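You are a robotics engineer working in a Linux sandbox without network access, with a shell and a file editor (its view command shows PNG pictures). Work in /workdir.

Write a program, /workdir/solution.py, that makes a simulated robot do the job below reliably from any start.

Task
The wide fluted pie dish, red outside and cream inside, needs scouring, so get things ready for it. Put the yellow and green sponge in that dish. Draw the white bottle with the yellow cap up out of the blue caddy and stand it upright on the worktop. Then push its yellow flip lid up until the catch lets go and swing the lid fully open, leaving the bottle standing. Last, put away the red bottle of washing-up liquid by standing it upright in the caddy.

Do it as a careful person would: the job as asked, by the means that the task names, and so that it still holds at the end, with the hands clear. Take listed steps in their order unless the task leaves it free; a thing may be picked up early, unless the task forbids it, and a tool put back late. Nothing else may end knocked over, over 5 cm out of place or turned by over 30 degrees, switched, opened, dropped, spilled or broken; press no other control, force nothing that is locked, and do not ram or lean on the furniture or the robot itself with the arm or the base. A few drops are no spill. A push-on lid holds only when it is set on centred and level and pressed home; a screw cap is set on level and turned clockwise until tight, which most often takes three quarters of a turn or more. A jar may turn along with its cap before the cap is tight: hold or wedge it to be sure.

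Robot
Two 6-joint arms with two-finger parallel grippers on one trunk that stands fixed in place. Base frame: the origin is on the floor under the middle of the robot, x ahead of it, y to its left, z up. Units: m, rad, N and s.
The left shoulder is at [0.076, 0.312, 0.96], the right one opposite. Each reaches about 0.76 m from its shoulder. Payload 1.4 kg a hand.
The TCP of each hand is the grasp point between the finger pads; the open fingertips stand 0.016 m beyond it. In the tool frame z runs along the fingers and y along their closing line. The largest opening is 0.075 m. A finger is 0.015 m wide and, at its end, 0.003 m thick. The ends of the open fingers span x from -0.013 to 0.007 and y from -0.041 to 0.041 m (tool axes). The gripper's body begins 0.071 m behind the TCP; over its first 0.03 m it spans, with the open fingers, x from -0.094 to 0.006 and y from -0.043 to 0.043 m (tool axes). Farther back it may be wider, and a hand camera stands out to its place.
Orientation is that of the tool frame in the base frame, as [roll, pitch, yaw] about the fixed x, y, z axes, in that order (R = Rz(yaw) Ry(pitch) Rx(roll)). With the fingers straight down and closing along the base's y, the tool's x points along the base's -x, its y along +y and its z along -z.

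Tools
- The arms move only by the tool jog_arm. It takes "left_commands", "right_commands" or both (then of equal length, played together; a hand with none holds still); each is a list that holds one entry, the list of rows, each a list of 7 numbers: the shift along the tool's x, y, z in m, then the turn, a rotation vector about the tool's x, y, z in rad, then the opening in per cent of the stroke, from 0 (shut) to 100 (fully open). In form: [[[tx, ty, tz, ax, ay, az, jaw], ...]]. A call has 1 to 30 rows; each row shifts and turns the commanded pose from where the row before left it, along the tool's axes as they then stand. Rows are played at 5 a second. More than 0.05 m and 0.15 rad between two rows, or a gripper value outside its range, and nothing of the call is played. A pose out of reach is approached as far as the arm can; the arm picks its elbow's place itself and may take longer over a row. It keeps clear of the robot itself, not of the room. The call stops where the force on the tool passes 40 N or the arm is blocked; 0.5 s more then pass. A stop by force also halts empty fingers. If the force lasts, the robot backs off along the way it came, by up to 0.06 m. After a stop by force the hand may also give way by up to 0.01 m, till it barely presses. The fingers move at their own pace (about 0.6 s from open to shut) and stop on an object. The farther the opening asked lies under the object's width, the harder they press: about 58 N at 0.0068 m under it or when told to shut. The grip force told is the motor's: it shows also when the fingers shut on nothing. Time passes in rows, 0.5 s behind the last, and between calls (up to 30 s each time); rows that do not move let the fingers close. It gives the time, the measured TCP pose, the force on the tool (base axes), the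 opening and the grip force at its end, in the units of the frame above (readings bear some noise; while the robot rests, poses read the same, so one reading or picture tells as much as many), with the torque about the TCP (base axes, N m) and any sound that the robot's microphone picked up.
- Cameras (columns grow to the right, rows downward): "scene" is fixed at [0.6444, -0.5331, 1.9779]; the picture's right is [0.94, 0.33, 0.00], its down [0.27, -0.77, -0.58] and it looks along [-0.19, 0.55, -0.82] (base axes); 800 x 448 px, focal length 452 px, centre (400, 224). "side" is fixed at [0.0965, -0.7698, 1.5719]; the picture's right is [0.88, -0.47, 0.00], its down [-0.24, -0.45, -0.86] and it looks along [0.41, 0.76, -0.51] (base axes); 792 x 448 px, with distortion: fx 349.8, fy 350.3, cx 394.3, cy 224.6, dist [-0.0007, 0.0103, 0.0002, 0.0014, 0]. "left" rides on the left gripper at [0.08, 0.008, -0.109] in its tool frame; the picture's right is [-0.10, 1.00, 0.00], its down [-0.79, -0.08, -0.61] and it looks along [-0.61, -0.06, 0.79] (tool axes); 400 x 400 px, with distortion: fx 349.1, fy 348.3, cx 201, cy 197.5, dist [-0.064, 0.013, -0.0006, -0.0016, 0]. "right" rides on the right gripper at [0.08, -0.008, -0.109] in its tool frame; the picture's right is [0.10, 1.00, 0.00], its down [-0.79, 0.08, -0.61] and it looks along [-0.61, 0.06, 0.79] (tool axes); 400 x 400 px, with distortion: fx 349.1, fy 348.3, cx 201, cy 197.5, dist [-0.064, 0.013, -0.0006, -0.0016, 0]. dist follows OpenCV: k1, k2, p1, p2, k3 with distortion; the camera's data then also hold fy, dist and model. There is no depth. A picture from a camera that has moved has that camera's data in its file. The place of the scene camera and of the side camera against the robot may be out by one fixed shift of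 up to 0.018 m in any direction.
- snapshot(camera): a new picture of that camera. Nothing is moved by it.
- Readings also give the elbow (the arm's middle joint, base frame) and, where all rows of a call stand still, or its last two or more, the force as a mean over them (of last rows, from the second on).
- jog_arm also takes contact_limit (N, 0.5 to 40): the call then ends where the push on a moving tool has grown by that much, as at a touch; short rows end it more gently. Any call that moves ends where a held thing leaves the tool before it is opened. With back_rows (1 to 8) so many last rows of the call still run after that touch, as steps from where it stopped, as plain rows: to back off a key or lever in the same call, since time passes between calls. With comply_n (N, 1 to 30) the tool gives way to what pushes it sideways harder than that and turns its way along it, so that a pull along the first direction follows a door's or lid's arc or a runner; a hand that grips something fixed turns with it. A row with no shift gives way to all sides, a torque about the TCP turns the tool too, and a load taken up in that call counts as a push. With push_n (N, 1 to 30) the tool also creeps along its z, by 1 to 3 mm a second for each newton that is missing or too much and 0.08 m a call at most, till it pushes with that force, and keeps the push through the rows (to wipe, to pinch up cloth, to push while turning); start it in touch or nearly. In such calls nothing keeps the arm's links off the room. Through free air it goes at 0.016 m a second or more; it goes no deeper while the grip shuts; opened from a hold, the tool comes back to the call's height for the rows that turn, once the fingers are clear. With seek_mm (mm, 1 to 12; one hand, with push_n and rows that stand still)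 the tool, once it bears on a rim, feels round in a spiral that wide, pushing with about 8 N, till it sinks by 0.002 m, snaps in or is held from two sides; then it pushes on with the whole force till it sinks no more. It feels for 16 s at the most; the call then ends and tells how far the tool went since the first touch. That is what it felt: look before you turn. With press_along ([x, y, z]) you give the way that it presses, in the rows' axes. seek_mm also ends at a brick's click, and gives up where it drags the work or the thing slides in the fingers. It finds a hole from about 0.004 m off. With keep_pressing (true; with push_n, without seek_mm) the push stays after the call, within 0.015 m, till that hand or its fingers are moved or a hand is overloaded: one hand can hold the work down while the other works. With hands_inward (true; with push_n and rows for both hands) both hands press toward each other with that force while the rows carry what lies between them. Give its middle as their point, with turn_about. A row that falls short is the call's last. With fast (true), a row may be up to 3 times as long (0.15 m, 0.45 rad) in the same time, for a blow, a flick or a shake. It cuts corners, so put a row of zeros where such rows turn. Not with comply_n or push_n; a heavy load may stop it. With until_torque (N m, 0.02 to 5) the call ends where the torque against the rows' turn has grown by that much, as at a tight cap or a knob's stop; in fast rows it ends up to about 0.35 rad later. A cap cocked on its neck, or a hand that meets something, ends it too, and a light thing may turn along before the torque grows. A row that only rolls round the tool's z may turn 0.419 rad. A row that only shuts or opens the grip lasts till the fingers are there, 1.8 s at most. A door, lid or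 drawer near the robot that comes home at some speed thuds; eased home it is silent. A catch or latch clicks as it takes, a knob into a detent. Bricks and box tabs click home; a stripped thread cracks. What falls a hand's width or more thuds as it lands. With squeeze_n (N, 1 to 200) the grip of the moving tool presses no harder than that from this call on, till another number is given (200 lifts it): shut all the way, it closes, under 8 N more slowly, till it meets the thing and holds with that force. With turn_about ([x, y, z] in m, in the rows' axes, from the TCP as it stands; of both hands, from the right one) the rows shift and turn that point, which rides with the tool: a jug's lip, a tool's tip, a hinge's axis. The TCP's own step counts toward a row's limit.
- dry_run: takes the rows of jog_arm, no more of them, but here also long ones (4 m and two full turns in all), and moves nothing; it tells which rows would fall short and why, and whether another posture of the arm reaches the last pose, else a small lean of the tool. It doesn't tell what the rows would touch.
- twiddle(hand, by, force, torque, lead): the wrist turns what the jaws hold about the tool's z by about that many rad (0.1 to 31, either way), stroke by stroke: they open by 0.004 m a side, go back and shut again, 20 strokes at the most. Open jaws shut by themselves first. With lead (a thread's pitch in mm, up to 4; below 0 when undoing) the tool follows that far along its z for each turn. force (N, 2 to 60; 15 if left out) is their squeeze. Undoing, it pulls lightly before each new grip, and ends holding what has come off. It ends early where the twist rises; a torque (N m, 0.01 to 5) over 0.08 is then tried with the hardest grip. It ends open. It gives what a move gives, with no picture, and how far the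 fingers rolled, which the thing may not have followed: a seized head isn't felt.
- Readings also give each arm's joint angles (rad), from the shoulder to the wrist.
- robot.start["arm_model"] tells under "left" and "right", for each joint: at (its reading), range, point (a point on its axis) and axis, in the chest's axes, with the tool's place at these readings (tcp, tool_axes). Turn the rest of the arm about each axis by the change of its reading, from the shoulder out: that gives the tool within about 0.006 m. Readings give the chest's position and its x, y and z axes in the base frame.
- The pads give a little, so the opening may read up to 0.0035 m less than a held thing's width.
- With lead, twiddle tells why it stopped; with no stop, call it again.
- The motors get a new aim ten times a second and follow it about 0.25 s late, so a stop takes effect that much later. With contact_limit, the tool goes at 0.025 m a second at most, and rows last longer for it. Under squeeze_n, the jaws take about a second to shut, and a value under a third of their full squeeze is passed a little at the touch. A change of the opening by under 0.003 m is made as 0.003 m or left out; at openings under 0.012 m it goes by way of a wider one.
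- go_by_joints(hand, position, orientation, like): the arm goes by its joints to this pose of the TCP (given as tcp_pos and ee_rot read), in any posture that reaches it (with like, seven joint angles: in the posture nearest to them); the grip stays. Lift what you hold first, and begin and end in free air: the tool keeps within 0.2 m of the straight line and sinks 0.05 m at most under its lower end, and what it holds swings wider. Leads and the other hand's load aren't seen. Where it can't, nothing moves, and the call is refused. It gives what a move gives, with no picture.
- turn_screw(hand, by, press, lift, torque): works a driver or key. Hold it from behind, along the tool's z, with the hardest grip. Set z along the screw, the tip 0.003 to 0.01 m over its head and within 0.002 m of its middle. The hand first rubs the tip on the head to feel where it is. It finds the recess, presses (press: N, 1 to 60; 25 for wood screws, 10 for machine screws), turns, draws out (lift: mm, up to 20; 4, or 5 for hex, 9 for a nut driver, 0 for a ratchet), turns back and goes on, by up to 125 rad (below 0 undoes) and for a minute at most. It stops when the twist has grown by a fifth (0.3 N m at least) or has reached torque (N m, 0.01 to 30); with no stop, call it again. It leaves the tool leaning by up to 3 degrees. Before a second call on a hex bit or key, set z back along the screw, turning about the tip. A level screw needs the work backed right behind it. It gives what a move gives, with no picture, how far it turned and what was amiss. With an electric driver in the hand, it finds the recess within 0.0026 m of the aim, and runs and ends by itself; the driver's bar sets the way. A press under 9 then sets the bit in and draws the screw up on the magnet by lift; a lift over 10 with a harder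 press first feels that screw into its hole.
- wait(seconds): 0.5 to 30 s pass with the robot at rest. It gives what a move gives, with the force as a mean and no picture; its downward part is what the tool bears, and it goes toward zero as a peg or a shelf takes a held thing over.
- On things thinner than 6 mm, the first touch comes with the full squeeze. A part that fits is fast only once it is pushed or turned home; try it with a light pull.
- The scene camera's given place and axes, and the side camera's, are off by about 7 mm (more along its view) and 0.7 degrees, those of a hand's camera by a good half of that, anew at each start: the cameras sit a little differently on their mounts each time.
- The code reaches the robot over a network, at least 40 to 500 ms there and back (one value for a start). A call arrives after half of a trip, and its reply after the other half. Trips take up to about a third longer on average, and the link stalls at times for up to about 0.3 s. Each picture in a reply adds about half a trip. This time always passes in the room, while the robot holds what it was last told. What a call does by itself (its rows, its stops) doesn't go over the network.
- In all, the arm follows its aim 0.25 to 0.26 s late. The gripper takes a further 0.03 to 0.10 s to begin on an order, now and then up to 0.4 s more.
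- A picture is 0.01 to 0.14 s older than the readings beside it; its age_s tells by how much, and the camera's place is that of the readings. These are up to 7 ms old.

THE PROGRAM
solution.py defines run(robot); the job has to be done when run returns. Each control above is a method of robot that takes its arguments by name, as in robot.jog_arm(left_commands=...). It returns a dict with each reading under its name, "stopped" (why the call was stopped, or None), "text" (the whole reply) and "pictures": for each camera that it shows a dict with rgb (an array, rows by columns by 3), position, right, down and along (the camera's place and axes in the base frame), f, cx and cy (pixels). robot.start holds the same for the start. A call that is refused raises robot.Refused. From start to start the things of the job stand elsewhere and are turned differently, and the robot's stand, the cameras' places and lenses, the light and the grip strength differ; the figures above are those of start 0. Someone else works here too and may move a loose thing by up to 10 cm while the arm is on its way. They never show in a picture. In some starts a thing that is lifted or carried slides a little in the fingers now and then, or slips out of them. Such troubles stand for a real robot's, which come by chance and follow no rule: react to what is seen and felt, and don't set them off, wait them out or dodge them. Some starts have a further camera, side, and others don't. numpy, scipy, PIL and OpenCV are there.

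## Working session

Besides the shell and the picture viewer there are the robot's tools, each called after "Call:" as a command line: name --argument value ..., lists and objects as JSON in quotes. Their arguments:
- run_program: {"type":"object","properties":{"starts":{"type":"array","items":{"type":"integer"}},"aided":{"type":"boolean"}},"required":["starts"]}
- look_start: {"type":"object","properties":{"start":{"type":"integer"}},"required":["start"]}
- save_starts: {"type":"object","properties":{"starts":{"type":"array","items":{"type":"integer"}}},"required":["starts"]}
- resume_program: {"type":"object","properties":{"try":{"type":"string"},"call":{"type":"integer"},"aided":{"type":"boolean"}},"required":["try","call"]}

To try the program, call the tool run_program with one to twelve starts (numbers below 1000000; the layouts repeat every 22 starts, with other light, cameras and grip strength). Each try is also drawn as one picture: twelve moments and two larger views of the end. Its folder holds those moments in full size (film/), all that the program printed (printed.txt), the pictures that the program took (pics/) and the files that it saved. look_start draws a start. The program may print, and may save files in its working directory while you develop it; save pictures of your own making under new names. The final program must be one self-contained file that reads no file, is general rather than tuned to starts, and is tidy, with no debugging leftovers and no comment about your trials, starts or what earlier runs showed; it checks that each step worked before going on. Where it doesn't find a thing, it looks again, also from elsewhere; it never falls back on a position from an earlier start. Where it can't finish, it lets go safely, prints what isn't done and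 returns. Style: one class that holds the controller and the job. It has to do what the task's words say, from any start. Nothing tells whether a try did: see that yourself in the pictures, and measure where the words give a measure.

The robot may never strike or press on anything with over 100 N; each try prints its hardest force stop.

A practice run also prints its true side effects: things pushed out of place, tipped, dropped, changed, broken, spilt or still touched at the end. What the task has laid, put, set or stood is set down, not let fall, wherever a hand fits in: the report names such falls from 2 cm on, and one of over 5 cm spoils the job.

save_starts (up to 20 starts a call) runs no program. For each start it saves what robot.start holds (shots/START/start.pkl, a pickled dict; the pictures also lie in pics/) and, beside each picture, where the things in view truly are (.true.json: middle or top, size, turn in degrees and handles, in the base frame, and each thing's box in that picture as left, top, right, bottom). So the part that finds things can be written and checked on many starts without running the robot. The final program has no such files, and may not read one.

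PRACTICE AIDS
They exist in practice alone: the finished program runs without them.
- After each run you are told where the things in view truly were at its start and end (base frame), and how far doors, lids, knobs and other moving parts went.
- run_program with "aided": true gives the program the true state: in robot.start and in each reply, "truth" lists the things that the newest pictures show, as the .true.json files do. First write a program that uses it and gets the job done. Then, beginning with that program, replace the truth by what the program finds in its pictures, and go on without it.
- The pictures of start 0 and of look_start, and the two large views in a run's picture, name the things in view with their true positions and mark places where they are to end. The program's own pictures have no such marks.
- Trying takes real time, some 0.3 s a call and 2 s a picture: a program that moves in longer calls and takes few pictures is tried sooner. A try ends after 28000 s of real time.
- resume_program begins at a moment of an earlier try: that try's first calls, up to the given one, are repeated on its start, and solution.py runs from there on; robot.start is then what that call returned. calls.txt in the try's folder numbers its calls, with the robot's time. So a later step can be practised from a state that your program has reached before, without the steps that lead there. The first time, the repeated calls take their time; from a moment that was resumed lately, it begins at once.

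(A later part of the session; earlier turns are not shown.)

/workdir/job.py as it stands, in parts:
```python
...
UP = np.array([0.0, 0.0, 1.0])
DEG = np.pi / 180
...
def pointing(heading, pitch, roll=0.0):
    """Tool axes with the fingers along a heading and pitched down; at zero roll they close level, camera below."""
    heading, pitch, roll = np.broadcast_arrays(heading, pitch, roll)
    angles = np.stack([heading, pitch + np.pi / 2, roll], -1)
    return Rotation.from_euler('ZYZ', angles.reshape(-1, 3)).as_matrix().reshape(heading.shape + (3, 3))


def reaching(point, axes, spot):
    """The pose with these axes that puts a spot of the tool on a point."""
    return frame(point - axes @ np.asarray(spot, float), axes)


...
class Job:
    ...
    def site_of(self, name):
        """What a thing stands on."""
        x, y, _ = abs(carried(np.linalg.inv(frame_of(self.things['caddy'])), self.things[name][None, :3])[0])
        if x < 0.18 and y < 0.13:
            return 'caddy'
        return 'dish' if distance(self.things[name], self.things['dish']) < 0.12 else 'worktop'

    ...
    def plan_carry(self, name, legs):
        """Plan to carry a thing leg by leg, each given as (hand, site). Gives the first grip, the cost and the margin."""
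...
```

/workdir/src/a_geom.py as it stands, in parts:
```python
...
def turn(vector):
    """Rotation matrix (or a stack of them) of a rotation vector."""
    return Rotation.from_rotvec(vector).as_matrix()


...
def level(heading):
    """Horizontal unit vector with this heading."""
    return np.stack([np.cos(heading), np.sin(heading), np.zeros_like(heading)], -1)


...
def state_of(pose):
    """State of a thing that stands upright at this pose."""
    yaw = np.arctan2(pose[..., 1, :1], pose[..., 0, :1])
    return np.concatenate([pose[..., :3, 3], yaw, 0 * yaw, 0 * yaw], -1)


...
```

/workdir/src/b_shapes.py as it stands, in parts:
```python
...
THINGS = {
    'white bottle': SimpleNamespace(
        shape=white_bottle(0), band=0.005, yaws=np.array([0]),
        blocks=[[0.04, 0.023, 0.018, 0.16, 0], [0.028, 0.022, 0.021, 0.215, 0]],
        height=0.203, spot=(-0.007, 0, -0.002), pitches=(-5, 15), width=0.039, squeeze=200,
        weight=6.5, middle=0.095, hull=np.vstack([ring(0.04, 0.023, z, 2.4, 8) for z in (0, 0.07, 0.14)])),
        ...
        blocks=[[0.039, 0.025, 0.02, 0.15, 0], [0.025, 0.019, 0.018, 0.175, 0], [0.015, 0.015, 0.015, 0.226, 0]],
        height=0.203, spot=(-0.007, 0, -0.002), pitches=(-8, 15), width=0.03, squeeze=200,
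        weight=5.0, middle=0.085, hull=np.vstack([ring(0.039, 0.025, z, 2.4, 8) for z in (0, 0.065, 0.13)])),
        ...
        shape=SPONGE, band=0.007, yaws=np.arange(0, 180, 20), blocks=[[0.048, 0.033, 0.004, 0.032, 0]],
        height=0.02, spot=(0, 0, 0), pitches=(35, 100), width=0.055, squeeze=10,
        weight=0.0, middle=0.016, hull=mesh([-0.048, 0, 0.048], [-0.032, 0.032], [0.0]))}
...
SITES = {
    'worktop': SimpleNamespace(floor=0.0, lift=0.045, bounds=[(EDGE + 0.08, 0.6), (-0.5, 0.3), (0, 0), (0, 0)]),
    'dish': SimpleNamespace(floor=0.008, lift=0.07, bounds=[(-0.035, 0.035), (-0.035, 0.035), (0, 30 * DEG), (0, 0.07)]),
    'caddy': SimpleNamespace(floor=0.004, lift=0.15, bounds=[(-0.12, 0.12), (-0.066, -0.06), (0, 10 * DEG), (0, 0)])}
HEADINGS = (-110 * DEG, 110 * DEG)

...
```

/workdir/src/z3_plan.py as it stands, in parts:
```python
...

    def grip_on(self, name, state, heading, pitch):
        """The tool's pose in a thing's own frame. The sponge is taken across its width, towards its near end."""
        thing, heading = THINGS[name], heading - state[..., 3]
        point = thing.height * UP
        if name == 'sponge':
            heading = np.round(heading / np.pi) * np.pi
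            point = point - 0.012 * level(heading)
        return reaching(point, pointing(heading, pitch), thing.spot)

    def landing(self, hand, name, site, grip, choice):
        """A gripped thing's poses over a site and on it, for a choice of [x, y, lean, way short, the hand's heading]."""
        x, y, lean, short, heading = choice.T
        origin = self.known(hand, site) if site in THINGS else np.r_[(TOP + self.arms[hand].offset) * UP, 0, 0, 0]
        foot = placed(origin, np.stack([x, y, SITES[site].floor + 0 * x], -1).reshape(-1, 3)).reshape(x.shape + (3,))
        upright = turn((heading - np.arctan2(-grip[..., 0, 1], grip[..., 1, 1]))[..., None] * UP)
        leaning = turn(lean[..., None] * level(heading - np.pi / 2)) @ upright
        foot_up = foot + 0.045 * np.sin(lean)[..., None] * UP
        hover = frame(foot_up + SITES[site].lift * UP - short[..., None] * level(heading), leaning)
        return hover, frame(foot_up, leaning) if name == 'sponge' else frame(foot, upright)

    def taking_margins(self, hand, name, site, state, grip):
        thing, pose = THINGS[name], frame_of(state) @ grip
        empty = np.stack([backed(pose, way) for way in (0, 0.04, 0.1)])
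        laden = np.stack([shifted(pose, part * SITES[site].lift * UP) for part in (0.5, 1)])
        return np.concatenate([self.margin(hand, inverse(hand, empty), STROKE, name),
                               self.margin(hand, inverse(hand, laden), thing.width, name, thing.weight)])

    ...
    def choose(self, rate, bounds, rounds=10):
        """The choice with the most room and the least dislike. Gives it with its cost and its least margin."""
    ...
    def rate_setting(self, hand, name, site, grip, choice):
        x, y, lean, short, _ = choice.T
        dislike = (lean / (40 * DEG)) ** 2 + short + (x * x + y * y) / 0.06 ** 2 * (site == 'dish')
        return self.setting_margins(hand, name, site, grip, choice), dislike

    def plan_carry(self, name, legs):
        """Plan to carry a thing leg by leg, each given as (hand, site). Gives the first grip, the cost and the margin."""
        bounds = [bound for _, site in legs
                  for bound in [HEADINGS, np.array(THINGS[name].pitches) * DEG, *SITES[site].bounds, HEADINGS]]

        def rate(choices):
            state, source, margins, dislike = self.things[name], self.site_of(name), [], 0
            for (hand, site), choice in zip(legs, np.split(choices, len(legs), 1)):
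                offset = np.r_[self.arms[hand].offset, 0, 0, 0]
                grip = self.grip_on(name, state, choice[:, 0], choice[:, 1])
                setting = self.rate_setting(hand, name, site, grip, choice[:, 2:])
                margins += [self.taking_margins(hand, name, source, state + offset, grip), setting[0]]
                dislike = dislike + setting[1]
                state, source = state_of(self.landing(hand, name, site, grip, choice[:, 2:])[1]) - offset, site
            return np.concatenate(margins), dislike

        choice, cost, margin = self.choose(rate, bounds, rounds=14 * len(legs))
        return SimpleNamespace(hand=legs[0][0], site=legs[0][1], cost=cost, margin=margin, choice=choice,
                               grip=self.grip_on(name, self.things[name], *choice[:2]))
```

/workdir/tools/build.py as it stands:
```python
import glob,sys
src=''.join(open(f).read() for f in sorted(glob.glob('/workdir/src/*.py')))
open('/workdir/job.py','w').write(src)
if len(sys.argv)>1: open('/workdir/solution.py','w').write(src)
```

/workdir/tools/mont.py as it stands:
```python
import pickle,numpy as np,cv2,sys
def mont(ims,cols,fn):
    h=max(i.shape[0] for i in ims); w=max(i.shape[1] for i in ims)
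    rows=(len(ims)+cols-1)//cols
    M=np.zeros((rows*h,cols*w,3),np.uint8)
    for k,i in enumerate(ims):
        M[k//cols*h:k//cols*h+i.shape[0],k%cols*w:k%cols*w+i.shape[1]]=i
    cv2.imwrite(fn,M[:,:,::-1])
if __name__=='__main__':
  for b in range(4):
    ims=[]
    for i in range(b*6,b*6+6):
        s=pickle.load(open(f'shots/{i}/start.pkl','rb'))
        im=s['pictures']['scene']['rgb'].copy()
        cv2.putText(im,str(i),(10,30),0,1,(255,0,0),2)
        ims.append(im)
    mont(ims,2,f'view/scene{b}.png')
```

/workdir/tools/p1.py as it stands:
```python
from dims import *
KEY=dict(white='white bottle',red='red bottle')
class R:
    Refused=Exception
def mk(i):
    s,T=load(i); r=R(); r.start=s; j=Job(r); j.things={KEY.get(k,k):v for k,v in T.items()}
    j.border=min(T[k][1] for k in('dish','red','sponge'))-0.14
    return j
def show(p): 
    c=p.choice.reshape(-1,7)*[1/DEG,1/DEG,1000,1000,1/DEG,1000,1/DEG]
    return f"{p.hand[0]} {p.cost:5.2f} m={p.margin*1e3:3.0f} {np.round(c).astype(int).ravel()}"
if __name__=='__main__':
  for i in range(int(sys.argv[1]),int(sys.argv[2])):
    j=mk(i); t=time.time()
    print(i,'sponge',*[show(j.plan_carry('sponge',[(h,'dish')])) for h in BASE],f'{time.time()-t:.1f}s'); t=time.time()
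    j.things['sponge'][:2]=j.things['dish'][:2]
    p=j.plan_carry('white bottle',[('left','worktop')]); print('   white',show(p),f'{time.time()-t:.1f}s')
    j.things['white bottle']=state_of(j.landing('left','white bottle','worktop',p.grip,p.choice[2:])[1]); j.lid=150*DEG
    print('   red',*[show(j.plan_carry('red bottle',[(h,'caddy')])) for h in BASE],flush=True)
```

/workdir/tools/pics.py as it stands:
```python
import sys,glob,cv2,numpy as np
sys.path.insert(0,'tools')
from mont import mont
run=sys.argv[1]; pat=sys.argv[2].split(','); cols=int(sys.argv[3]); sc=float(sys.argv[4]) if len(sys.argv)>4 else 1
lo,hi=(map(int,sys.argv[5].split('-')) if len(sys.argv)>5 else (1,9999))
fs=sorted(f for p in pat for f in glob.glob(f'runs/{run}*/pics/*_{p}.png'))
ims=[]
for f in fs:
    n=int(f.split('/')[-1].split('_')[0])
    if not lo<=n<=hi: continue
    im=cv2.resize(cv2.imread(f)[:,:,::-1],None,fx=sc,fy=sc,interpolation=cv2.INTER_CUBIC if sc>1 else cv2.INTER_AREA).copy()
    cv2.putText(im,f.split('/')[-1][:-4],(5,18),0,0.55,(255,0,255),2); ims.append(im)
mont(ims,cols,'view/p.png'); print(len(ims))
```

```bash
cd /workdir && cat > tools/p2.py <<'E'
from p1 import *
for i in range(int(sys.argv[1]),int(sys.argv[2])):
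    j=mk(i); t=time.time()
    print(i,'direct',show(min([j.plan_carry('sponge',[(h,'dish')]) for h in BASE],key=lambda p:p.cost)))
    for a in BASE:
        p=j.plan_carry('sponge',[(a,'worktop'),('right','dish')]); print('     ',show(p),flush=True)
    del j.things['red bottle']
    print('      no red',show(min([j.plan_carry('sponge',[(h,'dish')]) for h in BASE],key=lambda p:p.cost)))
E
export OMP_NUM_THREADS=1; (python3 tools/p2.py 0 11 > /tmp/a.txt 2>&1 & python3 tools/p2.py 11 22 > /tmp/b.txt 2>&1; wait; cat /tmp/a.txt /tmp/b.txt)
```

```text
0 direct l  3.50 m= 10 [-110   63  -10  -22   30   37  -27]
      l  2.31 m= 14 [-46  65 440 -50   0   0 -17 -48  51   3 -15   9   1   8]
      r 84.31 m=-62 [  50   80  440 -113    0    0   11   71   54    2  -14   13    4    9]
      no red l  3.56 m= 10 [-89  63 -10 -22  30  42 -25]
1 direct l  3.78 m=  5 [-82  59 -19 -28  30  39 -37]
      l  1.98 m= 12 [-47  53 441 -14   0   0   2 -53  50  19   6  11  11  30]
      r 39.32 m=-68 [-66  73 440 -21   0   0  31 104  61  17  -2  19  13  32]
      no red l  3.73 m=  6 [-41  59 -22 -27  30  37 -38]
2 direct r 21.09 m=-25 [100  80   2 -35  30  59 -20]
      l 40.26 m=-25 [-68  35 440 -95   0   0  -5 -49  54   1  -7  19  44 -32]
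      r 19.62 m=-26 [  37   80  440 -112    0    0   10   87   59    1  -10   24   35  -31]
      no red r  0.76 m= 26 [-13  57  11 -12  12   3  10]
3 direct r  2.79 m=  7 [57 51  8  9 18 35 40]
      l  2.77 m=  9 [-14  49 440 -12   0   0   0  22  53   5  16  20  23  38]
      r  2.79 m=  8 [-29  61 450  -3   0   0   9  30  55   6  15  22  28  38]
      no red r  0.90 m= 23 [92 51 13 -3 12 15 10]
4 direct l 13.17 m= -8 [-110   64   18  -24   30   37  -34]
      l 12.23 m= -9 [ 11  66 440 -19   0   0 -10 -45  57  13 -10  23  38 -18]
      r 18.43 m=-32 [ 54  40 443 -24   0   0  -6 -15  55   6  -8  21  50 -19]
      no red r 11.68 m=-25 [49 37  5  1  0 23 26]
5 direct r  2.52 m= 10 [  5  57  14   8  25  40 -46]
      l  2.54 m= 10 [ 69  37 442 -99   0   0  -4  35  55  13   2  23  49 -45]
      r  2.51 m= 11 [  45   54  441 -100    0    0   -6  -24   59   15    7   27   39  -45]
      no red r  0.75 m= 25 [-4 54  5 16 10  0  0]
6 direct r  1.13 m= 22 [ 51  56   2 -10  18  32   5]
      l 125.23 m=-92 [-43  54 447 -98   0   0 -18 -91  51   2 -10  14  32   5]
      r  1.15 m= 21 [ 108   54  440 -106    0    0   -1  -22   52    2  -10   14   35    5]
      no red r  1.07 m= 21 [100  54   1 -10  16  32  -1]
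7 direct l  3.69 m=  8 [-25  59 -25  16  30  36 -28]
      l  1.64 m= 21 [-58  42 440 -57   0   0  -1  31  55 -10  -3  18  31  20]
      r 19.42 m=-48 [110  43 442 -70   0   0   4   2  53 -10  -2  16  31  19]
      no red l  3.66 m=  7 [-33  59 -22  17  30  38 -31]
8 direct r 15.98 m= -9 [ 13  65   3 -14  17   9   5]
      l 44.32 m=-35 [-89  35 440 -94   0   0 -15   1  51   4 -16   4   2   9]
      r 16.38 m= -9 [  47   65  440 -373    0    0    3  -12   63    3  -15   14    4    0]
      no red r  0.68 m= 26 [ 17  58   1 -16  11   1  -4]
9 direct r  0.78 m= 25 [  1  56   6  15  12   4 -17]
      l 63.75 m=-55 [ -33   43  440 -102    0    0   -5   43   58    5   14   15    4  -17]
      r  0.79 m= 25 [  63   59  442 -105    0    0   15   60   56    5   15   12    2  -16]
      no red r  0.69 m= 27 [23 60  0 16 13  5  5]
10 direct r  3.65 m=  6 [-38  52 -15 -15  22  22  28]
      l  3.62 m=  8 [-57  51 440 -75   0   0  -5   1  57 -17 -15  27  15  27]
      r  3.70 m=  7 [-110   47  445  -73    0    0   -2  -12   55  -11  -18   25   29   27]
      no red r  0.99 m= 23 [-48  50 -14   3  11  11   5]
11 direct r 73.38 m=-63 [109  80 -16 -25  30  51 -18]
      l  5.90 m= -7 [ -14   51  445 -127    0    0  -22   21   56   -9   -7   18   23  -26]
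      r 71.68 m=-63 [  78   82  440 -190    0    0   18  106   50   -7   -9   12   16  -24]
      no red r 72.03 m=-63 [ 91  81  -5 -27  30  45   0]
12 direct r  0.75 m= 25 [-86  53  17  -1   8   1   2]
      l  0.91 m= 24 [-47  52 440 -76   0   0 -16 -54  58  14  -1  13   9   2]
      r  0.87 m= 26 [-97  54 440 -51   0   0  36 110  56  16  -1  11   0   3]
      no red r  0.72 m= 26 [-107   57   16    2   10    1   15]
13 direct r  1.89 m= 15 [ 31  54 -16  -5  18  14  23]
      l 33.99 m=-28 [ 94  35 446 -99   0   0   0  -9  49 -13  -3  13  18  24]
      r  1.87 m= 12 [ 105   50  440 -102    0    0    8   29   49  -11   -1   13   19   25]
      no red r  0.89 m= 24 [-52  51  -2  16   9   7   0]
14 direct r  3.29 m= 10 [ 21  60 -15  21  30  40 -43]
      l 14.14 m= -5 [ -62   54  440 -111    0    0  -28  -59   56  -19  -27   29   28   22]
      r  3.23 m=  9 [  15   64  448 -126    0    0  -11   -5   58  -15   21   28   32  -42]
      no red r  0.82 m= 25 [  0  55 -15   4  12   8  -1]
15 direct r  1.40 m=  6 [ -6  58  11 -11  12   3 -38]
      l  3.32 m= 10 [-110   35  440 -248    0    0  -38   42   66   10   -9   19   15  -38]
      r  1.41 m=  6 [ -26   59  440 -290    0    0   -5   21   57   11  -11   11    0  -38]
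      no red r  1.32 m=  6 [ -1  59  14  -5  11   4 -12]
16 direct r  1.65 m= 13 [-45  49  -6   6  14  30 -40]
      l 73.43 m=-54 [  24   35  441 -132    0    0    3  -25   55   -5    8   21   28  -39]
      r  1.93 m= 15 [  77   35  440 -134    0    0    3   50   52   -4    7   17   36  -40]
      no red r  0.81 m= 24 [-16  52 -17   0   5   0   7]
17 direct r  1.61 m= 15 [  2  50 -10  -8  15  23 -41]
      l 81.36 m=-64 [ -11   40  450 -126    0    0   -8  -91   57  -11  -10   22   22  -40]
      r  1.60 m= 17 [  53   45  440 -119    0    0   -1  -37   56  -10   -9   21   25  -41]
      no red r  0.84 m= 24 [ 43  51  -3 -17   5   0  -1]
18 direct l 20.22 m=-17 [-69  50  34  35  30  38 -40]
      l  1.80 m= 15 [-77  56 442   7   0   0   5  56  55  -6  13  12   2  18]
      r 62.00 m=-39 [ 23  73 440  -3   0   0  30  59  66  -9  11  20  19  10]
      no red r  0.80 m= 25 [81 55 -2 16 11  6  6]
19 direct l 44.35 m=-20 [-53  47 -28  35  29  40 -55]
      l 11.32 m=-12 [-20  63 451 -40   0   0  -7 -47  61 -11 -10   9   6  13]
      r 70.24 m=-45 [ 88  55 440 -41   0   0   3 -72  62  -8  -1   8  28  19]
      no red r  1.26 m= 13 [ 29  47 -18   3   0   0 -11]
20 direct l  1.87 m= 15 [-68  61   5  13  29  42 -24]
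      l  2.06 m= 13 [-88  56 440 -19   0   0  -6  27  58  -5  14  26  37  14]
      r 88.35 m=-62 [-95  78 440 -62   0   0  24  90  59  -4  10  28  43  13]
      no red l  1.87 m= 14 [-63  60   5  13  27  40 -25]
21 direct r  1.95 m=  8 [26 65 -5 13 18  2 17]
      l  1.81 m= 13 [-110   59  440  -92    0    0  -23  -15   55   -5   14    7    5   18]
      r  2.06 m=  8 [  51   66  441 -102    0    0    3  -50   58   -5   13   10    5   17]
      no red r  0.78 m= 26 [90 55 -1 17  5  0 -2]
```

```bash
cd /workdir && python3 - <<'E'
s=open('src/z3_plan.py').read()
a=s.index('    def grip_on('); b=s.index('    def landing(')
s=s[:a]+'''    def grip_on(self, name, state, choice):
        """The tool's pose in a thing's own frame, for a choice of [heading, pitch, tilt, way off its middle].

        The sponge is taken across its width. The pads line it up as they shut, so with no tilt this is how it is held."""
        (heading, pitch, tilt, off), thing = choice.T, THINGS[name]
        heading = heading - state[..., 3]
        if name == 'sponge':
            heading = np.round(heading / np.pi) * np.pi
        point = (thing.height + 0.02 * abs(tilt))[..., None] * UP - off[..., None] * level(heading)
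        return reaching(point, turn(tilt[..., None] * level(heading)) @ pointing(heading, pitch), thing.spot)

'''+s[b:]
a=s.index('    def plan_carry(')
s=s[:a]+'''    def plan_carry(self, name, legs):
        """Plan to carry a thing leg by leg, each given as (hand, site). Gives the first grip, the cost and the margin."""
        bounds = [bound for _, site in legs for bound in [HEADINGS, *THINGS[name].grips, *SITES[site].bounds, HEADINGS]]

        def rate(choices):
            state, source, margins, dislike = self.things[name], self.site_of(name), [], 0
            for (hand, site), choice in zip(legs, np.split(choices, len(legs), 1)):
                offset = np.r_[self.arms[hand].offset, 0, 0, 0]
                grip, held = (self.grip_on(name, state, choice[:, :4] * [1, 1, tilt, 1]) for tilt in (1, 0))
                setting = self.rate_setting(hand, name, site, held, choice[:, 4:])
                margins += [self.taking_margins(hand, name, source, state + offset, grip), setting[0]]
                dislike = dislike + setting[1] + (choice[:, 2] / (20 * DEG)) ** 2 + (choice[:, 3] / 0.05) ** 2
                state, source = state_of(self.landing(hand, name, site, held, choice[:, 4:])[1]) - offset, site
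            return np.concatenate(margins), dislike

        choice, cost, margin = self.choose(rate, bounds, rounds=16 * len(legs))
        return SimpleNamespace(hand=legs[0][0], site=legs[0][1], cost=cost, margin=margin, choice=choice,
                               grip=self.grip_on(name, self.things[name], choice[:4]))

'''
open('src/z3_plan.py','w').write(s)
s=open('src/b_shapes.py').read()
s=s.replace("pitches=(-5, 15)","grips=[(-5 * DEG, 15 * DEG), (0, 0), (0, 0)]").replace("pitches=(-8, 15)","grips=[(-8 * DEG, 15 * DEG), (0, 0), (0, 0)]")
s=s.replace("pitches=(35, 100)","grips=[(35 * DEG, 110 * DEG), (-18 * DEG, 18 * DEG), (-0.025, 0.025)]")
s=s.replace("HEADINGS = (-110 * DEG, 110 * DEG)","HEADINGS = (-120 * DEG, 120 * DEG)")
open('src/b_shapes.py','w').write(s)
s=open('tools/p1.py').read()
s=s.replace("reshape(-1,7)*[1/DEG,1/DEG,","reshape(-1,9)*[1/DEG,1/DEG,1/DEG,1000,").replace("p.choice[2:]","p.choice[4:]")
open('tools/p1.py','w').write(s)
E
python3 tools/build.py
export OMP_NUM_THREADS=1; (python3 tools/p2.py 0 11 > /tmp/a.txt 2>&1 & python3 tools/p2.py 11 22 > /tmp/b.txt 2>&1; wait; cat /tmp/a.txt /tmp/b.txt)
```

```text
0 direct r  2.19 m= 21 [-92  73  18  11   2 -14  28  19   9]
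      l  1.87 m= 24 [-44  60  11  -4 441 -54   0   0 -12 -56  58   1  15   2 -12  16   7   8]
      r  2.24 m= 19 [-35  67  18  -7 440 -78   0   0  -5  67  52   0  10   2 -17  10   8   7]
      no red r  2.04 m= 21 [116  68 -18   9   5 -16  25  13  17]
1 direct r  2.85 m= 14 [-118   64   15   16   19   -5   20   13   31]
      l  2.07 m= 11 [ -7  54  -1   6 440  -4   0   0   6  38  50   0  11  19   4  11  12  31]
      r  2.94 m= 13 [-69  61  15   6 451 -18   0   0   8  57  55   1  13  21   3  14  17  30]
      no red r  1.50 m= 21 [-53  66  15  15   2 -10  16  16  13]
2 direct r  5.02 m= 10 [ 69  65 -17 -24   1 -32  30  58 -30]
      l  5.64 m=  4 [-57  63  17   8 440 -71   0   0 -23  53  58   2  -2   0 -24  25  16 -31]
      r  3.29 m= 16 [ -10   71  -14  -23  444 -102    0    0   -4   20   52   -1   18   -2   -4   16   49  -31]
      no red r  0.80 m= 26 [116  57  -1  17   8  -8  11  10  12]
3 direct r  2.84 m=  7 [-33  54  -1   2   8   8  25  32  42]
      l  2.88 m= 10 [-34  53  -3  -4 443  -3   0   0   0  10  57   2   7   4  12  26  36  39]
      r  2.83 m=  9 [-53  54  -1   0 440  -7   0   0   3 -78  56  -1   4   6  10  26  28  41]
      no red r  0.96 m= 23 [-12  50   1  18   9  -1   9  22  12]
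4 direct r  2.58 m= 13 [ 95  52  -7   0   8 -10  21  45 -18]
      l  3.88 m= 13 [-111   67   17   11  441  -10    0    0  -15   29   56    3    5    5   -7   25   38  -18]
      r  2.63 m= 15 [ 61  48  -6  -9 440 -23   0   0  12 -31  57  -4  -2  14 -10  27  29 -19]
      no red r  1.29 m= 24 [ 65  52 -10  13  15   0  10  12  15]
5 direct r  2.59 m=  9 [-84  53   0  16   9   1  20  56 -45]
      l  2.62 m= 10 [ -80   42    1    5  442 -110    0    0   -4  -54   59    3    6   11    2   30   55  -46]
      r  2.62 m= 10 [  -7   61    0    2  507 -108    0    0   13  -39   58    2   10   13    4   28   47  -46]
      no red r  0.80 m= 26 [61 56  1 17  3 11 10 11 -2]
6 direct r  1.17 m= 21 [61 52  0 14  1 -9 14 36  6]
      l 18.65 m=-22 [ 25  55 -18 -25 440 -80   0   0 -31 -59  53   7   9   1 -12  17  33   6]
      r  1.24 m= 20 [ 115   51    2    5  444 -108    0    0    3  -13   51   -1   13    2   -8   13   35    5]
      no red r  1.13 m= 23 [ 41  55   0  15   0 -10  17  30  -3]
7 direct r  1.61 m= 21 [ 48  52 -11  17  -6  -1  13  36  20]
      l  1.60 m= 21 [-120   52    5    0  444  -19    0    0    1  -34   51    0   14  -10   -2   13   33   19]
      r  1.62 m= 22 [111  49 -10   0 441 -36   0   0  12  60  55   0  17  -7  -1  16  35  20]
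      no red r  1.62 m= 20 [ 55  49 -10  14  -8  -3  11  34  21]
8 direct r  2.33 m= 20 [ 98  80 -17  15   1  -8  29  29   4]
      l 19.60 m=-12 [-35  48  15  25 440 -93   0   0 -17  -5  60   3  23   1  -3   9  19  -1]
      r  2.61 m= 19 [   7   77  -17    0  440 -374    0    0    4  -80   62    1   12    5  -15   14    6    5]
      no red r  0.73 m= 26 [ 23  58  -1  17   1 -11   9   9  -5]
9 direct r  0.84 m= 26 [ 43  58   0  15   4  12  14   7 -16]
      l  6.16 m= -1 [-111   64   15  -25  440  -26    0    0  -26   47   60    7    7    8   11   16   15  -20]
      r  0.86 m= 26 [  35   60    0   -1  443 -117    0    0    9   91   58    0   14    5   13   14    7  -18]
      no red r  0.74 m= 28 [-5 60 -1 17  0 12 11 12  5]
10 direct r  3.72 m=  5 [-89  54   2  16 -14 -13  23  23  29]
      l  3.75 m=  6 [-47  49  -2   3 440 -79   0   0 -18  52  52   1   9 -11 -17  23  28  28]
      r  3.78 m=  7 [-96  48   0  -6 441 -74   0   0   2 -32  58  -1  14 -13 -16  27  21  27]
      no red r  1.02 m= 23 [-45  53   2  16  -9   2  14  16   6]
11 direct r  2.53 m= 20 [-54  69  18  10  -8 -11  30  31 -25]
      l  2.38 m= 23 [-120   54   15    9  441 -114    0    0  -23   46   54    0   15   -5   -8   15   25  -26]
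      r  2.17 m= 23 [ -85   73   18    3  444 -171    0    0   14   30   55    0   19   -3   -5   16   29  -27]
      no red r  1.95 m= 21 [ 71  68 -17  12  -2 -12  24  20   2]
12 direct r  0.79 m= 25 [-50  54   0  17  12  -1   9   6   0]
      l  0.99 m= 26 [ -4  48   1   3 440 -73   0   0 -15   5  59   2  17  10  -1  12  12  -2]
      r  0.96 m= 24 [ 54  52   0   2 440 -49   0   0  32  28  53   0  17  11  -2   8   4   2]
      no red r  0.77 m= 27 [-1 58  1 17 12  3 10  9 17]
13 direct r  2.02 m= 14 [-45  48   1   4 -13   5  13  21  25]
      l  2.68 m= 13 [  43   43  -11    8  441 -119    0    0  -10   34   58    1    3   -9    6   22   30   26]
      r  2.24 m= 14 [ -38   51    3   11  442 -103    0    0   22   64   62    3    7  -10   -1   26   25   25]
      no red r  0.91 m= 24 [11 52  1 20 -2  9  8 13  2]
14 direct r  3.33 m=  8 [ 31  58  -2   1 -14  21  30  31 -43]
      l  4.77 m=  9 [-111   58   16    2  440  -95    0    0  -23   14   58    2   13  -15   19   27   29  -42]
      r  3.37 m= 10 [  -6   59   -5    1  460 -125    0    0  -11   39   58   -1    1  -18   24   29   26  -43]
      no red r  0.87 m= 25 [  8  56  -1  16 -12   2  11  15   5]
15 direct r  1.04 m= 26 [-40  59   7  13  10 -10  13   2 -38]
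      l  2.78 m= 17 [ -27   35    8   25  440 -256    0    0  -37  -43   66    3    6   -1  -19   17   25  -29]
      r  1.00 m= 25 [ -66   63    6   -3  445 -280    0    0   -2    4   57    0   16    8   -8   11    9  -38]
      no red r  0.95 m= 27 [-93  61   6  12  14  -7  12   3 -18]
16 direct r  1.70 m= 14 [  6  52   0  12  -3   6  18  37 -40]
      l  2.81 m= 16 [  70   36  -15    6  440 -134    0    0    2   52   56    0    5   -2   12   23   40  -40]
      r  2.05 m= 17 [  78   39   -3    9  440 -133    0    0    1   22   54   -1   19   -5    6   19   37  -40]
      no red r  0.80 m= 25 [-24  53   1  21 -10   1   5   7   4]
17 direct r  1.67 m= 17 [-24  50  -1  17 -11  -9  13  27 -41]
      l  3.01 m= 15 [   3   48  -18    9  440 -127    0    0  -14    1   61   -1    4  -10   -8   28   26  -42]
      r  1.71 m= 16 [  -1   47    0    9  444 -123    0    0    3   -7   56   -1    7   -8   -5   22   35  -42]
      no red r  0.82 m= 25 [ 86  52   0  22  -1 -10   3   6   0]
18 direct r  4.95 m=  9 [ 96  77 -18 -23  -9  33  30  48  13]
      l  1.29 m= 24 [-13  62   7   0 441   2   0   0  -9  -5  54   0  21  -2   7   8  18  19]
      r  5.96 m=  9 [ 100   77  -18  -24  467 -259    0    0   16  -47   70    3    6   -2   14   25   17   15]
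      no red r  0.85 m= 25 [29 55 -2 15 -1 13 11  8  6]
19 direct r  4.83 m= -0 [ 85  87 -18  14 -14  -2  30  26   8]
      l  8.96 m= -6 [-19  62   1   1 441 -35   0   0  -4 -51  63   3   3 -15  -5  23   8  17]
      r  8.15 m= -3 [  32   82  -18    3  440 -304    0    0    5   38   61   -6   13   -8   -7   12    2   12]
      no red r  0.86 m= 26 [ 78  57  -7  17 -11  -2   4   6   8]
20 direct l  1.89 m= 14 [-23  59   2   2   4  15  28  40 -22]
      l  2.10 m= 12 [-105   58    2    1  440   -4    0    0    0  -78   57    2   10   -5   12   26   39   13]
      r  3.14 m= 15 [-91  65  18  -5 445 -29   0   0  17  54  59  -2   6  -7  19  27  37  14]
      no red l  1.97 m= 15 [ -3  60  -2  -2   3  19  30  37 -23]
21 direct r  1.22 m= 28 [79 69 -8  6 -5 14 19 13 14]
      l  1.39 m= 23 [-82  54   8   1 442 -96   0   0 -16 -36  57   3  20  -4   9   9   2  20]
      r  1.29 m= 24 [ 116   68   -8    3  441 -101    0    0    5  -16   60    0   13   -4   11   12    5   20]
      no red r  0.76 m= 27 [108  57  -3  18   0  11   7   3  -5]
```

```bash
cd /workdir && ls runs/012_start7 runs/012_start7/pics runs/013_start7/pics | head -80; cut -c1-170 runs/012_start7/printed.txt | tail -42; cut -c1-170 runs/013_start7/printed.txt
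```

```text
runs/012_start7:
calls.txt
film
film.png
log.pkl
pics
printed.txt
solution.py
states.pkl

runs/012_start7/pics:
049_right.json
049_right.png
051_right.json
051_right.png
054_right.json
054_right.png
055_side.json
055_side.png
057_side.json
057_side.png
059_side.json
059_side.png
062_side.json
062_side.png
064_side.json
064_side.png
066_side.json
066_side.png
067_right.json
067_right.png
071_right.json
071_right.png
076_right.json
076_right.png
078_side.json
078_side.png
080_side.json
080_side.png
083_side.json
083_side.png
085_side.json
085_side.png
086_right.json
086_right.png
087_scene.json
087_scene.png

runs/013_start7/pics:
089_right.json
089_right.png
090_side.json
090_side.png
093_right.json
093_right.png
094_side.json
094_side.png
097_side.json
097_side.png
099_side.json
099_side.png
101_side.json
101_side.png
103_side.json
103_side.png
106_side.json
106_side.png
108_side.json
108_side.png
109_right.json
109_right.png
111_side.json
111_side.png
114_right.json
114_right.png
115_side.json
115_side.png
118_left.json
118_left.png
119_side.json
[35] 63.4  r p=[ 0.3502 -0.1285  1.1313] e=[ 2.7 -1.4 -6.7] dq=[-9. 16.  5.  1.  9.  1.] aim=[ 1. -0.  1.] 0.2 f=[2. 4. 9. 8. 2. 5.] felt=0.0 gap=0.0
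[36] 64.9  r p=[ 0.3579 -0.1163  1.1185] e=[-0.4  0.4  0.5] dq=[ 2. -1.  1. -2. -0.  3.] aim=[ 0. -0.  2.] 0.3 f=[2. 4. 9. 7. 2. 4.] felt=-0.0 gap=0.0
   see right [ 0.4134 -0.0653  1.1184] [-46.8   0.5   0.9] 0.77
[38] 66.7  r p=[ 0.3768 -0.0981  1.1175] e=[-1.  -0.5  0.1] dq=[-3. -5. -1.  8.  6. -6.] aim=[-2. -1. -5.] 1.0 f=[2. 5. 9. 9. 3. 2.] felt=0.2 gap=0.0
   see right [ 0.4123 -0.0656  1.1186] [-46.7   0.5   1.2] 0.71
[40] 68.7  r p=[ 0.3852 -0.0892  1.1194] e=[-0.5 -0.   1.8] dq=[ 0. -2.  0. -6.  0. -0.] aim=[-2. -1. -3.] 0.5 f=[2. 5. 9. 9. 3. 2.] felt=-0.3 gap=0.0
    T {'centre': [0.41, -0.066, 1.026], 'yaw': -46.0, 'tilt': 0, 'foot_top_z': [0.923, 1.128]} {'centre': [0.409, -0.066, 1.133], 'now': -0.0}
[43] 70.8 F0.7 r p=[ 0.3875 -0.0877  1.1244] e=[0.7 0.5 1.8] dq=[ 0.  3. -5. -2.  1.  4.] aim=[-1. -1. -6.] 0.9 f=[2. 5. 9. 9. 3. 2.] felt=0.6 gap=0.0
    T {'centre': [0.41, -0.066, 1.026], 'yaw': -46.0, 'tilt': 0, 'foot_top_z': [0.923, 1.128]} {'centre': [0.409, -0.066, 1.133], 'now': 0.1}
[45] 72.6 F1.5 r p=[ 0.3872 -0.088   1.1246] e=[0.4 0.2 2. ] dq=[ 2. -2. -2. -2. -6.  3.] aim=[ 2. -0. -8.] 1.8 f=[2. 5. 9. 9. 3. 2.] felt=1.4 gap=0.0
    T {'centre': [0.409, -0.066, 1.026], 'yaw': -46.0, 'tilt': 0, 'foot_top_z': [0.923, 1.128]} {'centre': [0.409, -0.066, 1.133], 'now': 0.1}
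[47] 74.3 F2.5 r p=[ 0.3868 -0.0887  1.1248] e=[-0.  -0.5  2.2] dq=[ 1. -5.  1. -4. -7.  2.] aim=[  2.   0. -16.] 3.4 f=[2. 5. 9. 9. 3. 2.] felt=2.3 gap=0.0
    T {'centre': [0.409, -0.066, 1.026], 'yaw': -46.0, 'tilt': 0, 'foot_top_z': [0.923, 1.129]} {'centre': [0.409, -0.066, 1.134], 'now': 0.3}
[49] 76.1 F3.5 r p=[ 0.387  -0.0888  1.125 ] e=[ 0.2 -0.6  2.4] dq=[ 0. -4. -0. -3. -6.  2.] aim=[  2.   0. -21.] 4.5 f=[2. 5. 9. 9. 3. 2.] felt=3.3 gap=0.0
    T {'centre': [0.409, -0.066, 1.026], 'yaw': -46.0, 'tilt': 0, 'foot_top_z': [0.923, 1.129]} {'centre': [0.409, -0.066, 1.134], 'now': 0.4}
[51] 77.9 F4.5 r p=[ 0.3873 -0.0883  1.1255] e=[ 0.5 -0.1  2.9] dq=[  2.  -2.   0. -11.  -8.   6.] aim=[  3.   1. -29.] 6.0 f=[2. 5. 9. 9. 3. 2.] felt=4.0 gap=0.0
    T {'centre': [0.409, -0.066, 1.026], 'yaw': -46.0, 'tilt': 0, 'foot_top_z': [0.923, 1.128]} {'centre': [0.409, -0.066, 1.134], 'now': 0.5}
[54] 80.3 F4.5 r p=[ 0.376  -0.0982  1.1186] e=[-0.7 -0.4  1. ] dq=[ 0. -3.  5. -9. -2.  1.] aim=[1. 0. 0.] 0.1 f=[2. 5. 9. 9. 3. 2.] felt=-0.4 gap=0.0
   see right [ 0.4133 -0.0671  1.1185] [-46.9   0.5   1.3] 0.73
[57] 83.5 F4.5 r p=[ 0.3766 -0.0985  1.1163] e=[-1.1  0.8 -1.2] dq=[ 5. -4.  5.  3. -7.  0.] aim=[-2.  1. -3.] 0.2 f=[ 4.  6. 10.  7.  5.  2.] felt=0.0 gap=0.0
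[58] 84.5 F4.5 r p=[ 0.3785 -0.0997  1.1185] e=[ 0.8 -0.4  1. ] dq=[ 1. -0. -1. -3. -6. -2.] aim=[-1.  0. -4.] 0.8 f=[4. 6. 9. 7. 7. 1.] felt=-0.1 gap=0.0
[59] 86.2 F4.5 r p=[ 0.3889 -0.0901  1.1176] e=[1.9 0.2 0.1] dq=[ 1.  6. -5.  1. -5.  1.] aim=[-1. -1. -5.] 0.9 f=[4. 6. 9. 7. 7. 1.] felt=0.0 gap=0.0
[61] 88.0 H2 r p=[ 0.3893 -0.0892  1.1249] e=[1.4 0.5 2.4] dq=[ -0.   7.  -6. -11.   2.   3.] aim=[  3.  -1. -20.] 3.5 f=[4. 6. 9. 7. 7. 1.] felt=1.5 gap=0.0
    T {'centre': [0.41, -0.066, 1.026], 'yaw': -46.0, 'tilt': 0, 'foot_top_z': [0.923, 1.128]} {'centre': [0.409, -0.066, 1.133], 'now': 0.3}
[63] 89.8 H4 r p=[ 0.3892 -0.0893  1.1254] e=[1.3 0.4 2.9] dq=[ -0.   6.  -5. -13.   0.   4.] aim=[  6.  -1. -28.] 5.7 f=[4. 6. 9. 7. 7. 1.] felt=3.4 gap=0.0
    T {'centre': [0.41, -0.066, 1.026], 'yaw': -46.0, 'tilt': 0, 'foot_top_z': [0.923, 1.128]} {'centre': [0.409, -0.066, 1.134], 'now': 0.5}
[65] 91.6 H6 r p=[ 0.3891 -0.0895  1.1263] e=[1.2 0.2 3.8] dq=[  0.   4.  -5. -14.  -2.   7.] aim=[  8.  -0. -44.] 9.0 f=[4. 6. 9. 7. 7. 1.] felt=5.4 gap=0.0
    T {'centre': [0.41, -0.066, 1.026], 'yaw': -46.0, 'tilt': 0, 'foot_top_z': [0.923, 1.128]} {'centre': [0.409, -0.066, 1.134], 'now': 0.8}
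[67] 93.4 H8 r p=[ 0.3787 -0.0913  1.1804] e=[-9.2 -1.6 57.9] dq=[   4.  -41.  -31. -146.   -6.   26.] aim=[ 0. -1. -7.] 1.3 f=[4. 6. 9. 7. 7. 1.] felt=1.2 gap=0.0
    T {'centre': [0.409, -0.066, 1.026], 'yaw': -46.0, 'tilt': 0, 'foot_top_z': [0.923, 1.128]} {'centre': [0.413, -0.063, 1.143], 'now': 31.1}
[68] 95.2  r p=[ 0.3636 -0.1108  1.1593] e=[-1.2  1.1  0.8] dq=[ 3. -1.  1. -4.  2. -2.] aim=[ 0.  2. -5.] 0.4 f=[ 4.  5. 10.  8.  6.  1.] felt=-0.1 gap=0.0
[69] 96.7  r p=[ 0.3655 -0.1125  1.1284] e=[ 0.7 -0.6 -0.1] dq=[ 1. -2.  1.  1. -8. -0.] aim=[-2.  2.  3.] 0.4 f=[5. 6. 9. 8. 4. 1.] felt=0.0 gap=0.0
    T {'centre': [0.41, -0.066, 1.026], 'yaw': -46.0, 'tilt': 0, 'foot_top_z': [0.923, 1.128]} {'centre': [0.413, -0.063, 1.143], 'now': 31.0}
[72] 99.8  r p=[ 0.3828 -0.0938  1.1369] e=[-0.8 -0.1 -0.6] dq=[ -2.  -1.   9. -13.   6.   6.] aim=[-2. -1. -3.] 0.4 f=[ 5.  6. 11. 10.  5.  2.] felt=-0.3 gap=0.0
[73] 101.3  r p=[ 0.3919 -0.0856  1.1375] e=[-0.4 -0.3  0.5] dq=[-2. -1. -1.  0.  6. -1.] aim=[-3. -2. -6.] 0.8 f=[ 5.  6. 11. 10.  6.  2.] felt=0.0 gap=0.0
    T {'centre': [0.41, -0.066, 1.026], 'yaw': -46.0, 'tilt': 0, 'foot_top_z': [0.923, 1.128]} {'centre': [0.413, -0.063, 1.143], 'now': 31.0}
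[76] 103.7  r p=[ 0.4069 -0.0697  1.1546] e=[-0.9  0.6 -0.4] dq=[ 0. -0.  2. -2.  6.  2.] aim=[-2. -1. -2.] 0.5 f=[ 5.  6. 11. 10.  6.  2.] felt=-0.1 gap=0.0
    T {'centre': [0.41, -0.066, 1.026], 'yaw': -46.0, 'tilt': 0, 'foot_top_z': [0.923, 1.128]} {'centre': [0.42, -0.056, 1.15], 'now': 65.0}
[78] 105.9  r p=[ 0.4237 -0.0535  1.157 ] e=[-1.1  0.4  0.7] dq=[ 3. -2. -4.  8. -3.  0.] aim=[-2. -1. -1.] 0.2 f=[ 5.  6. 11. 10.  6.  2.] felt=0.3 gap=0.0
    T {'centre': [0.41, -0.066, 1.026], 'yaw': -46.0, 'tilt': 0, 'foot_top_z': [0.923, 1.128]} {'centre': [0.432, -0.044, 1.147], 'now': 114.1}
[80] 107.7  r p=[ 0.4316 -0.0464  1.1483] e=[-0.9  0.1  1. ] dq=[ 1. -4.  2. -2. -0. -1.] aim=[-2. -2.  5.] 0.6 f=[ 5.  6. 11. 10.  6.  2.] felt=-0.1 gap=0.0
    T {'centre': [0.41, -0.066, 1.026], 'yaw': -46.0, 'tilt': 0, 'foot_top_z': [0.923, 1.128]} {'centre': [0.438, -0.039, 1.138], 'now': 146.6}
[82] 109.0  r p=[ 0.4329 -0.0455  1.1472] e=[-1.2 -0.6  4. ] dq=[-2. -7. -1. -2.  5. -1.] aim=[-2. -3.  8.] 1.0 f=[ 5.  6. 11. 10.  6.  2.] felt=-0.1 gap=0.0
    T {'centre': [0.41, -0.066, 1.026], 'yaw': -46.0, 'tilt': 0, 'foot_top_z': [0.923, 1.129]} {'centre': [0.438, -0.038, 1.136], 'now': 150.0}
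[84] 110.4  r p=[ 0.4343 -0.0438  1.1468] e=[-0.9  0.1  8.1] dq=[ -1.  -9.  -5. -10.   7.  -1.] aim=[-2. -2. 12.] 1.8 f=[ 5.  6. 11. 10.  6.  2.] felt=-0.5 gap=0.0
    T {'centre': [0.411, -0.065, 1.026], 'yaw': -46.0, 'tilt': 1, 'foot_top_z': [0.923, 1.129]} {'centre': [0.44, -0.037, 1.136], 'now': 150.0}
[86] 111.8  r p=[ 0.4354 -0.0427  1.1461] e=[-0.3  0.7 12.1] dq=[ -1. -12.  -6. -21.   8.   2.] aim=[-1. -1. 16.] 2.6 f=[ 5.  6. 11. 10.  6.  2.] felt=-1.0 gap=0.0
    T {'centre': [0.411, -0.065, 1.026], 'yaw': -45.0, 'tilt': 1, 'foot_top_z': [0.923, 1.129]} {'centre': [0.441, -0.036, 1.136], 'now': 150.0}
[89] 114.6  r p=[ 0.4143 -0.0631  1.1747] e=[ 0.5  0.4 -1.4] dq=[  0.   8. -10.  15.   2.  -1.] aim=[ 2.  2. -8.] 1.1 f=[ 5.  8. 10.  8.  6.  2.] felt=0.3 gap=0.0
    T {'centre': [0.41, -0.066, 1.026], 'yaw': -46.0, 'tilt': 0, 'foot_top_z': [0.923, 1.129]} {'centre': [0.439, -0.038, 1.136], 'now': 150.0}
[91] 117.4  r p=[ 0.3627 -0.1125  1.1435] e=[-2.1 -0.6 -0. ] dq=[ -1. -10.   6.   2.   1.  -6.] aim=[-0.  1. -2.] 0.5 f=[5. 6. 8. 8. 5. 3.] felt=0.0 gap=0.0
    T {'centre': [0.41, -0.066, 1.026], 'yaw': -46.0, 'tilt': 0, 'foot_top_z': [0.923, 1.129]} {'centre': [0.439, -0.038, 1.136], 'now': 150.0}
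[95] 121.1  l p=[0.3632 0.0013 1.0281] e=[0.7 1.4 1.7] dq=[  5.  -4.   5. -10.  -4.   4.] aim=[ 2. -3.  3.] 0.8 f=[ 5. 11.  9. 13.  5.  3.] felt=-0.1 gap=0.0748
    T {'centre': [0.41, -0.066, 1.026], 'yaw': -46.0, 'tilt': 0, 'foot_top_z': [0.923, 1.128]} {'centre': [0.438, -0.039, 1.137], 'now': 150.0}
```

```bash
cd /workdir && cat runs/012_start7/solution.py runs/013_start7/solution.py; python3 tools/pics.py 01[23] right 4 0.8
```

```text
import sys; sys.path.insert(0,'/workdir')
from exp import *
def run(robot):
    d=Exp(robot); d.calib(7); L='left'; R='right'; d.resume(10,34); a=d.arms[R]; a.spot=np.array([-0.0015,0,0.016])
    f=level(rad(44)); w=np.array([0.414,-0.065,0.918,rad(-46),0,0]); A=pointing(rad(44),rad(0),rad(90))
    def G(s,h,A=A): return reaching(placed(w,UP*h)+s*f,A,a.spot)
    def lid(): return d.robot.truth['cream cleaner flip lid']['now']
    try:
        d.line(R,G(-0.075,0.22)); d.line(R,G(-0.06,0.2)); w=d.see(R,WH,w)
        d.line(R,G(-0.032,0.199)); d.settle(R); w=d.see(R,WH,w)
        d.line(R,G(-0.0195,0.199),force=-0.3*f,step=0.005); d.snap(R); d.tell()
        for F in(0.7,1.5,2.5,3.5,4.5):
            d.tag=f'F{F}'; d.play(R,[inverse(R,G(-0.018,0.204))]*3,force=-F*UP-0.6*f); d.tell()
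            if lid()>15 or d.robot.truth['cream cleaner']['tilt']>4 or d.felt(R)<F-2: break
        d.snap(R)
        if lid()<15:
            d.line(R,G(-0.032,0.199),step=0.004,force=0*UP); d.jaws(L,0); w=d.see(R,WH,w); d.line(R,G(-0.032,0.199)); d.settle(R)
            d.line(R,G(-0.019,0.199),force=-1.5*f,step=0.005); d.snap(R)
            for F in(2,4,6,8,10,13):
                d.tag=f'H{F}'; d.play(R,[inverse(R,G(-0.018,0.204))]*3,force=-F*UP-(1.5+0.2*F)*f); d.tell()
                if lid()>15 or d.felt(R)<F-3: break
        d.snap(R); d.snap('scene')
    finally:
        d.save()
import sys; sys.path.insert(0,'/workdir')
from exp import *
def run(robot):
    d=Exp(robot); d.calib(7); L='left'; R='right'; d.resume(12,67); a=d.arms[R]
    f=level(rad(44)); w=np.array([0.4133,-0.0671,0.9185,rad(-46),0,0]); A=pointing(rad(44),rad(0),rad(90))
    def G(s,h,A=A): return reaching(placed(w,UP*h)+s*f,A,a.spot)
    def arc(t,r,p): return reaching(placed(w,on_lid(rad(t),HINGE+[0,-r,0.003])),pointing(rad(44),rad(p),rad(90)),a.spot)
    try:
        a.goal=d.joints(R)
        d.line(R,G(-0.05,0.24)); d.line(R,G(-0.05,0.21)); d.snap(R); d.tell()
        d.line(R,arc(8,0.045,10),step=0.01); d.line(R,arc(10,0.033,10),step=0.01); d.snap(R); d.tell()
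        for ts in((20,30,40,50,60),(70,80,90,100,110),(120,130,140),(150,),(160,),(170,)):
            d.play(R,[inverse(R,arc(t,np.interp(t,[10,60],[0.033,0.027]),np.interp(t,[10,120],[10,25]))) for t in ts],force=0*UP); d.tell()
        d.snap(R); P=d.pose(R)
        d.line(R,shifted(P,-0.03*f+0.03*UP),step=0.01); d.tell(); d.line(R,G(-0.05,0.225)); d.snap(R); d.tell()
        d.jaws(L,0.075); d.line(L,shifted(d.pose(L),-0.08*level(rad(-46)))); d.snap(L); d.tell(); d.snap('scene')
    finally:
        d.save()
11
```

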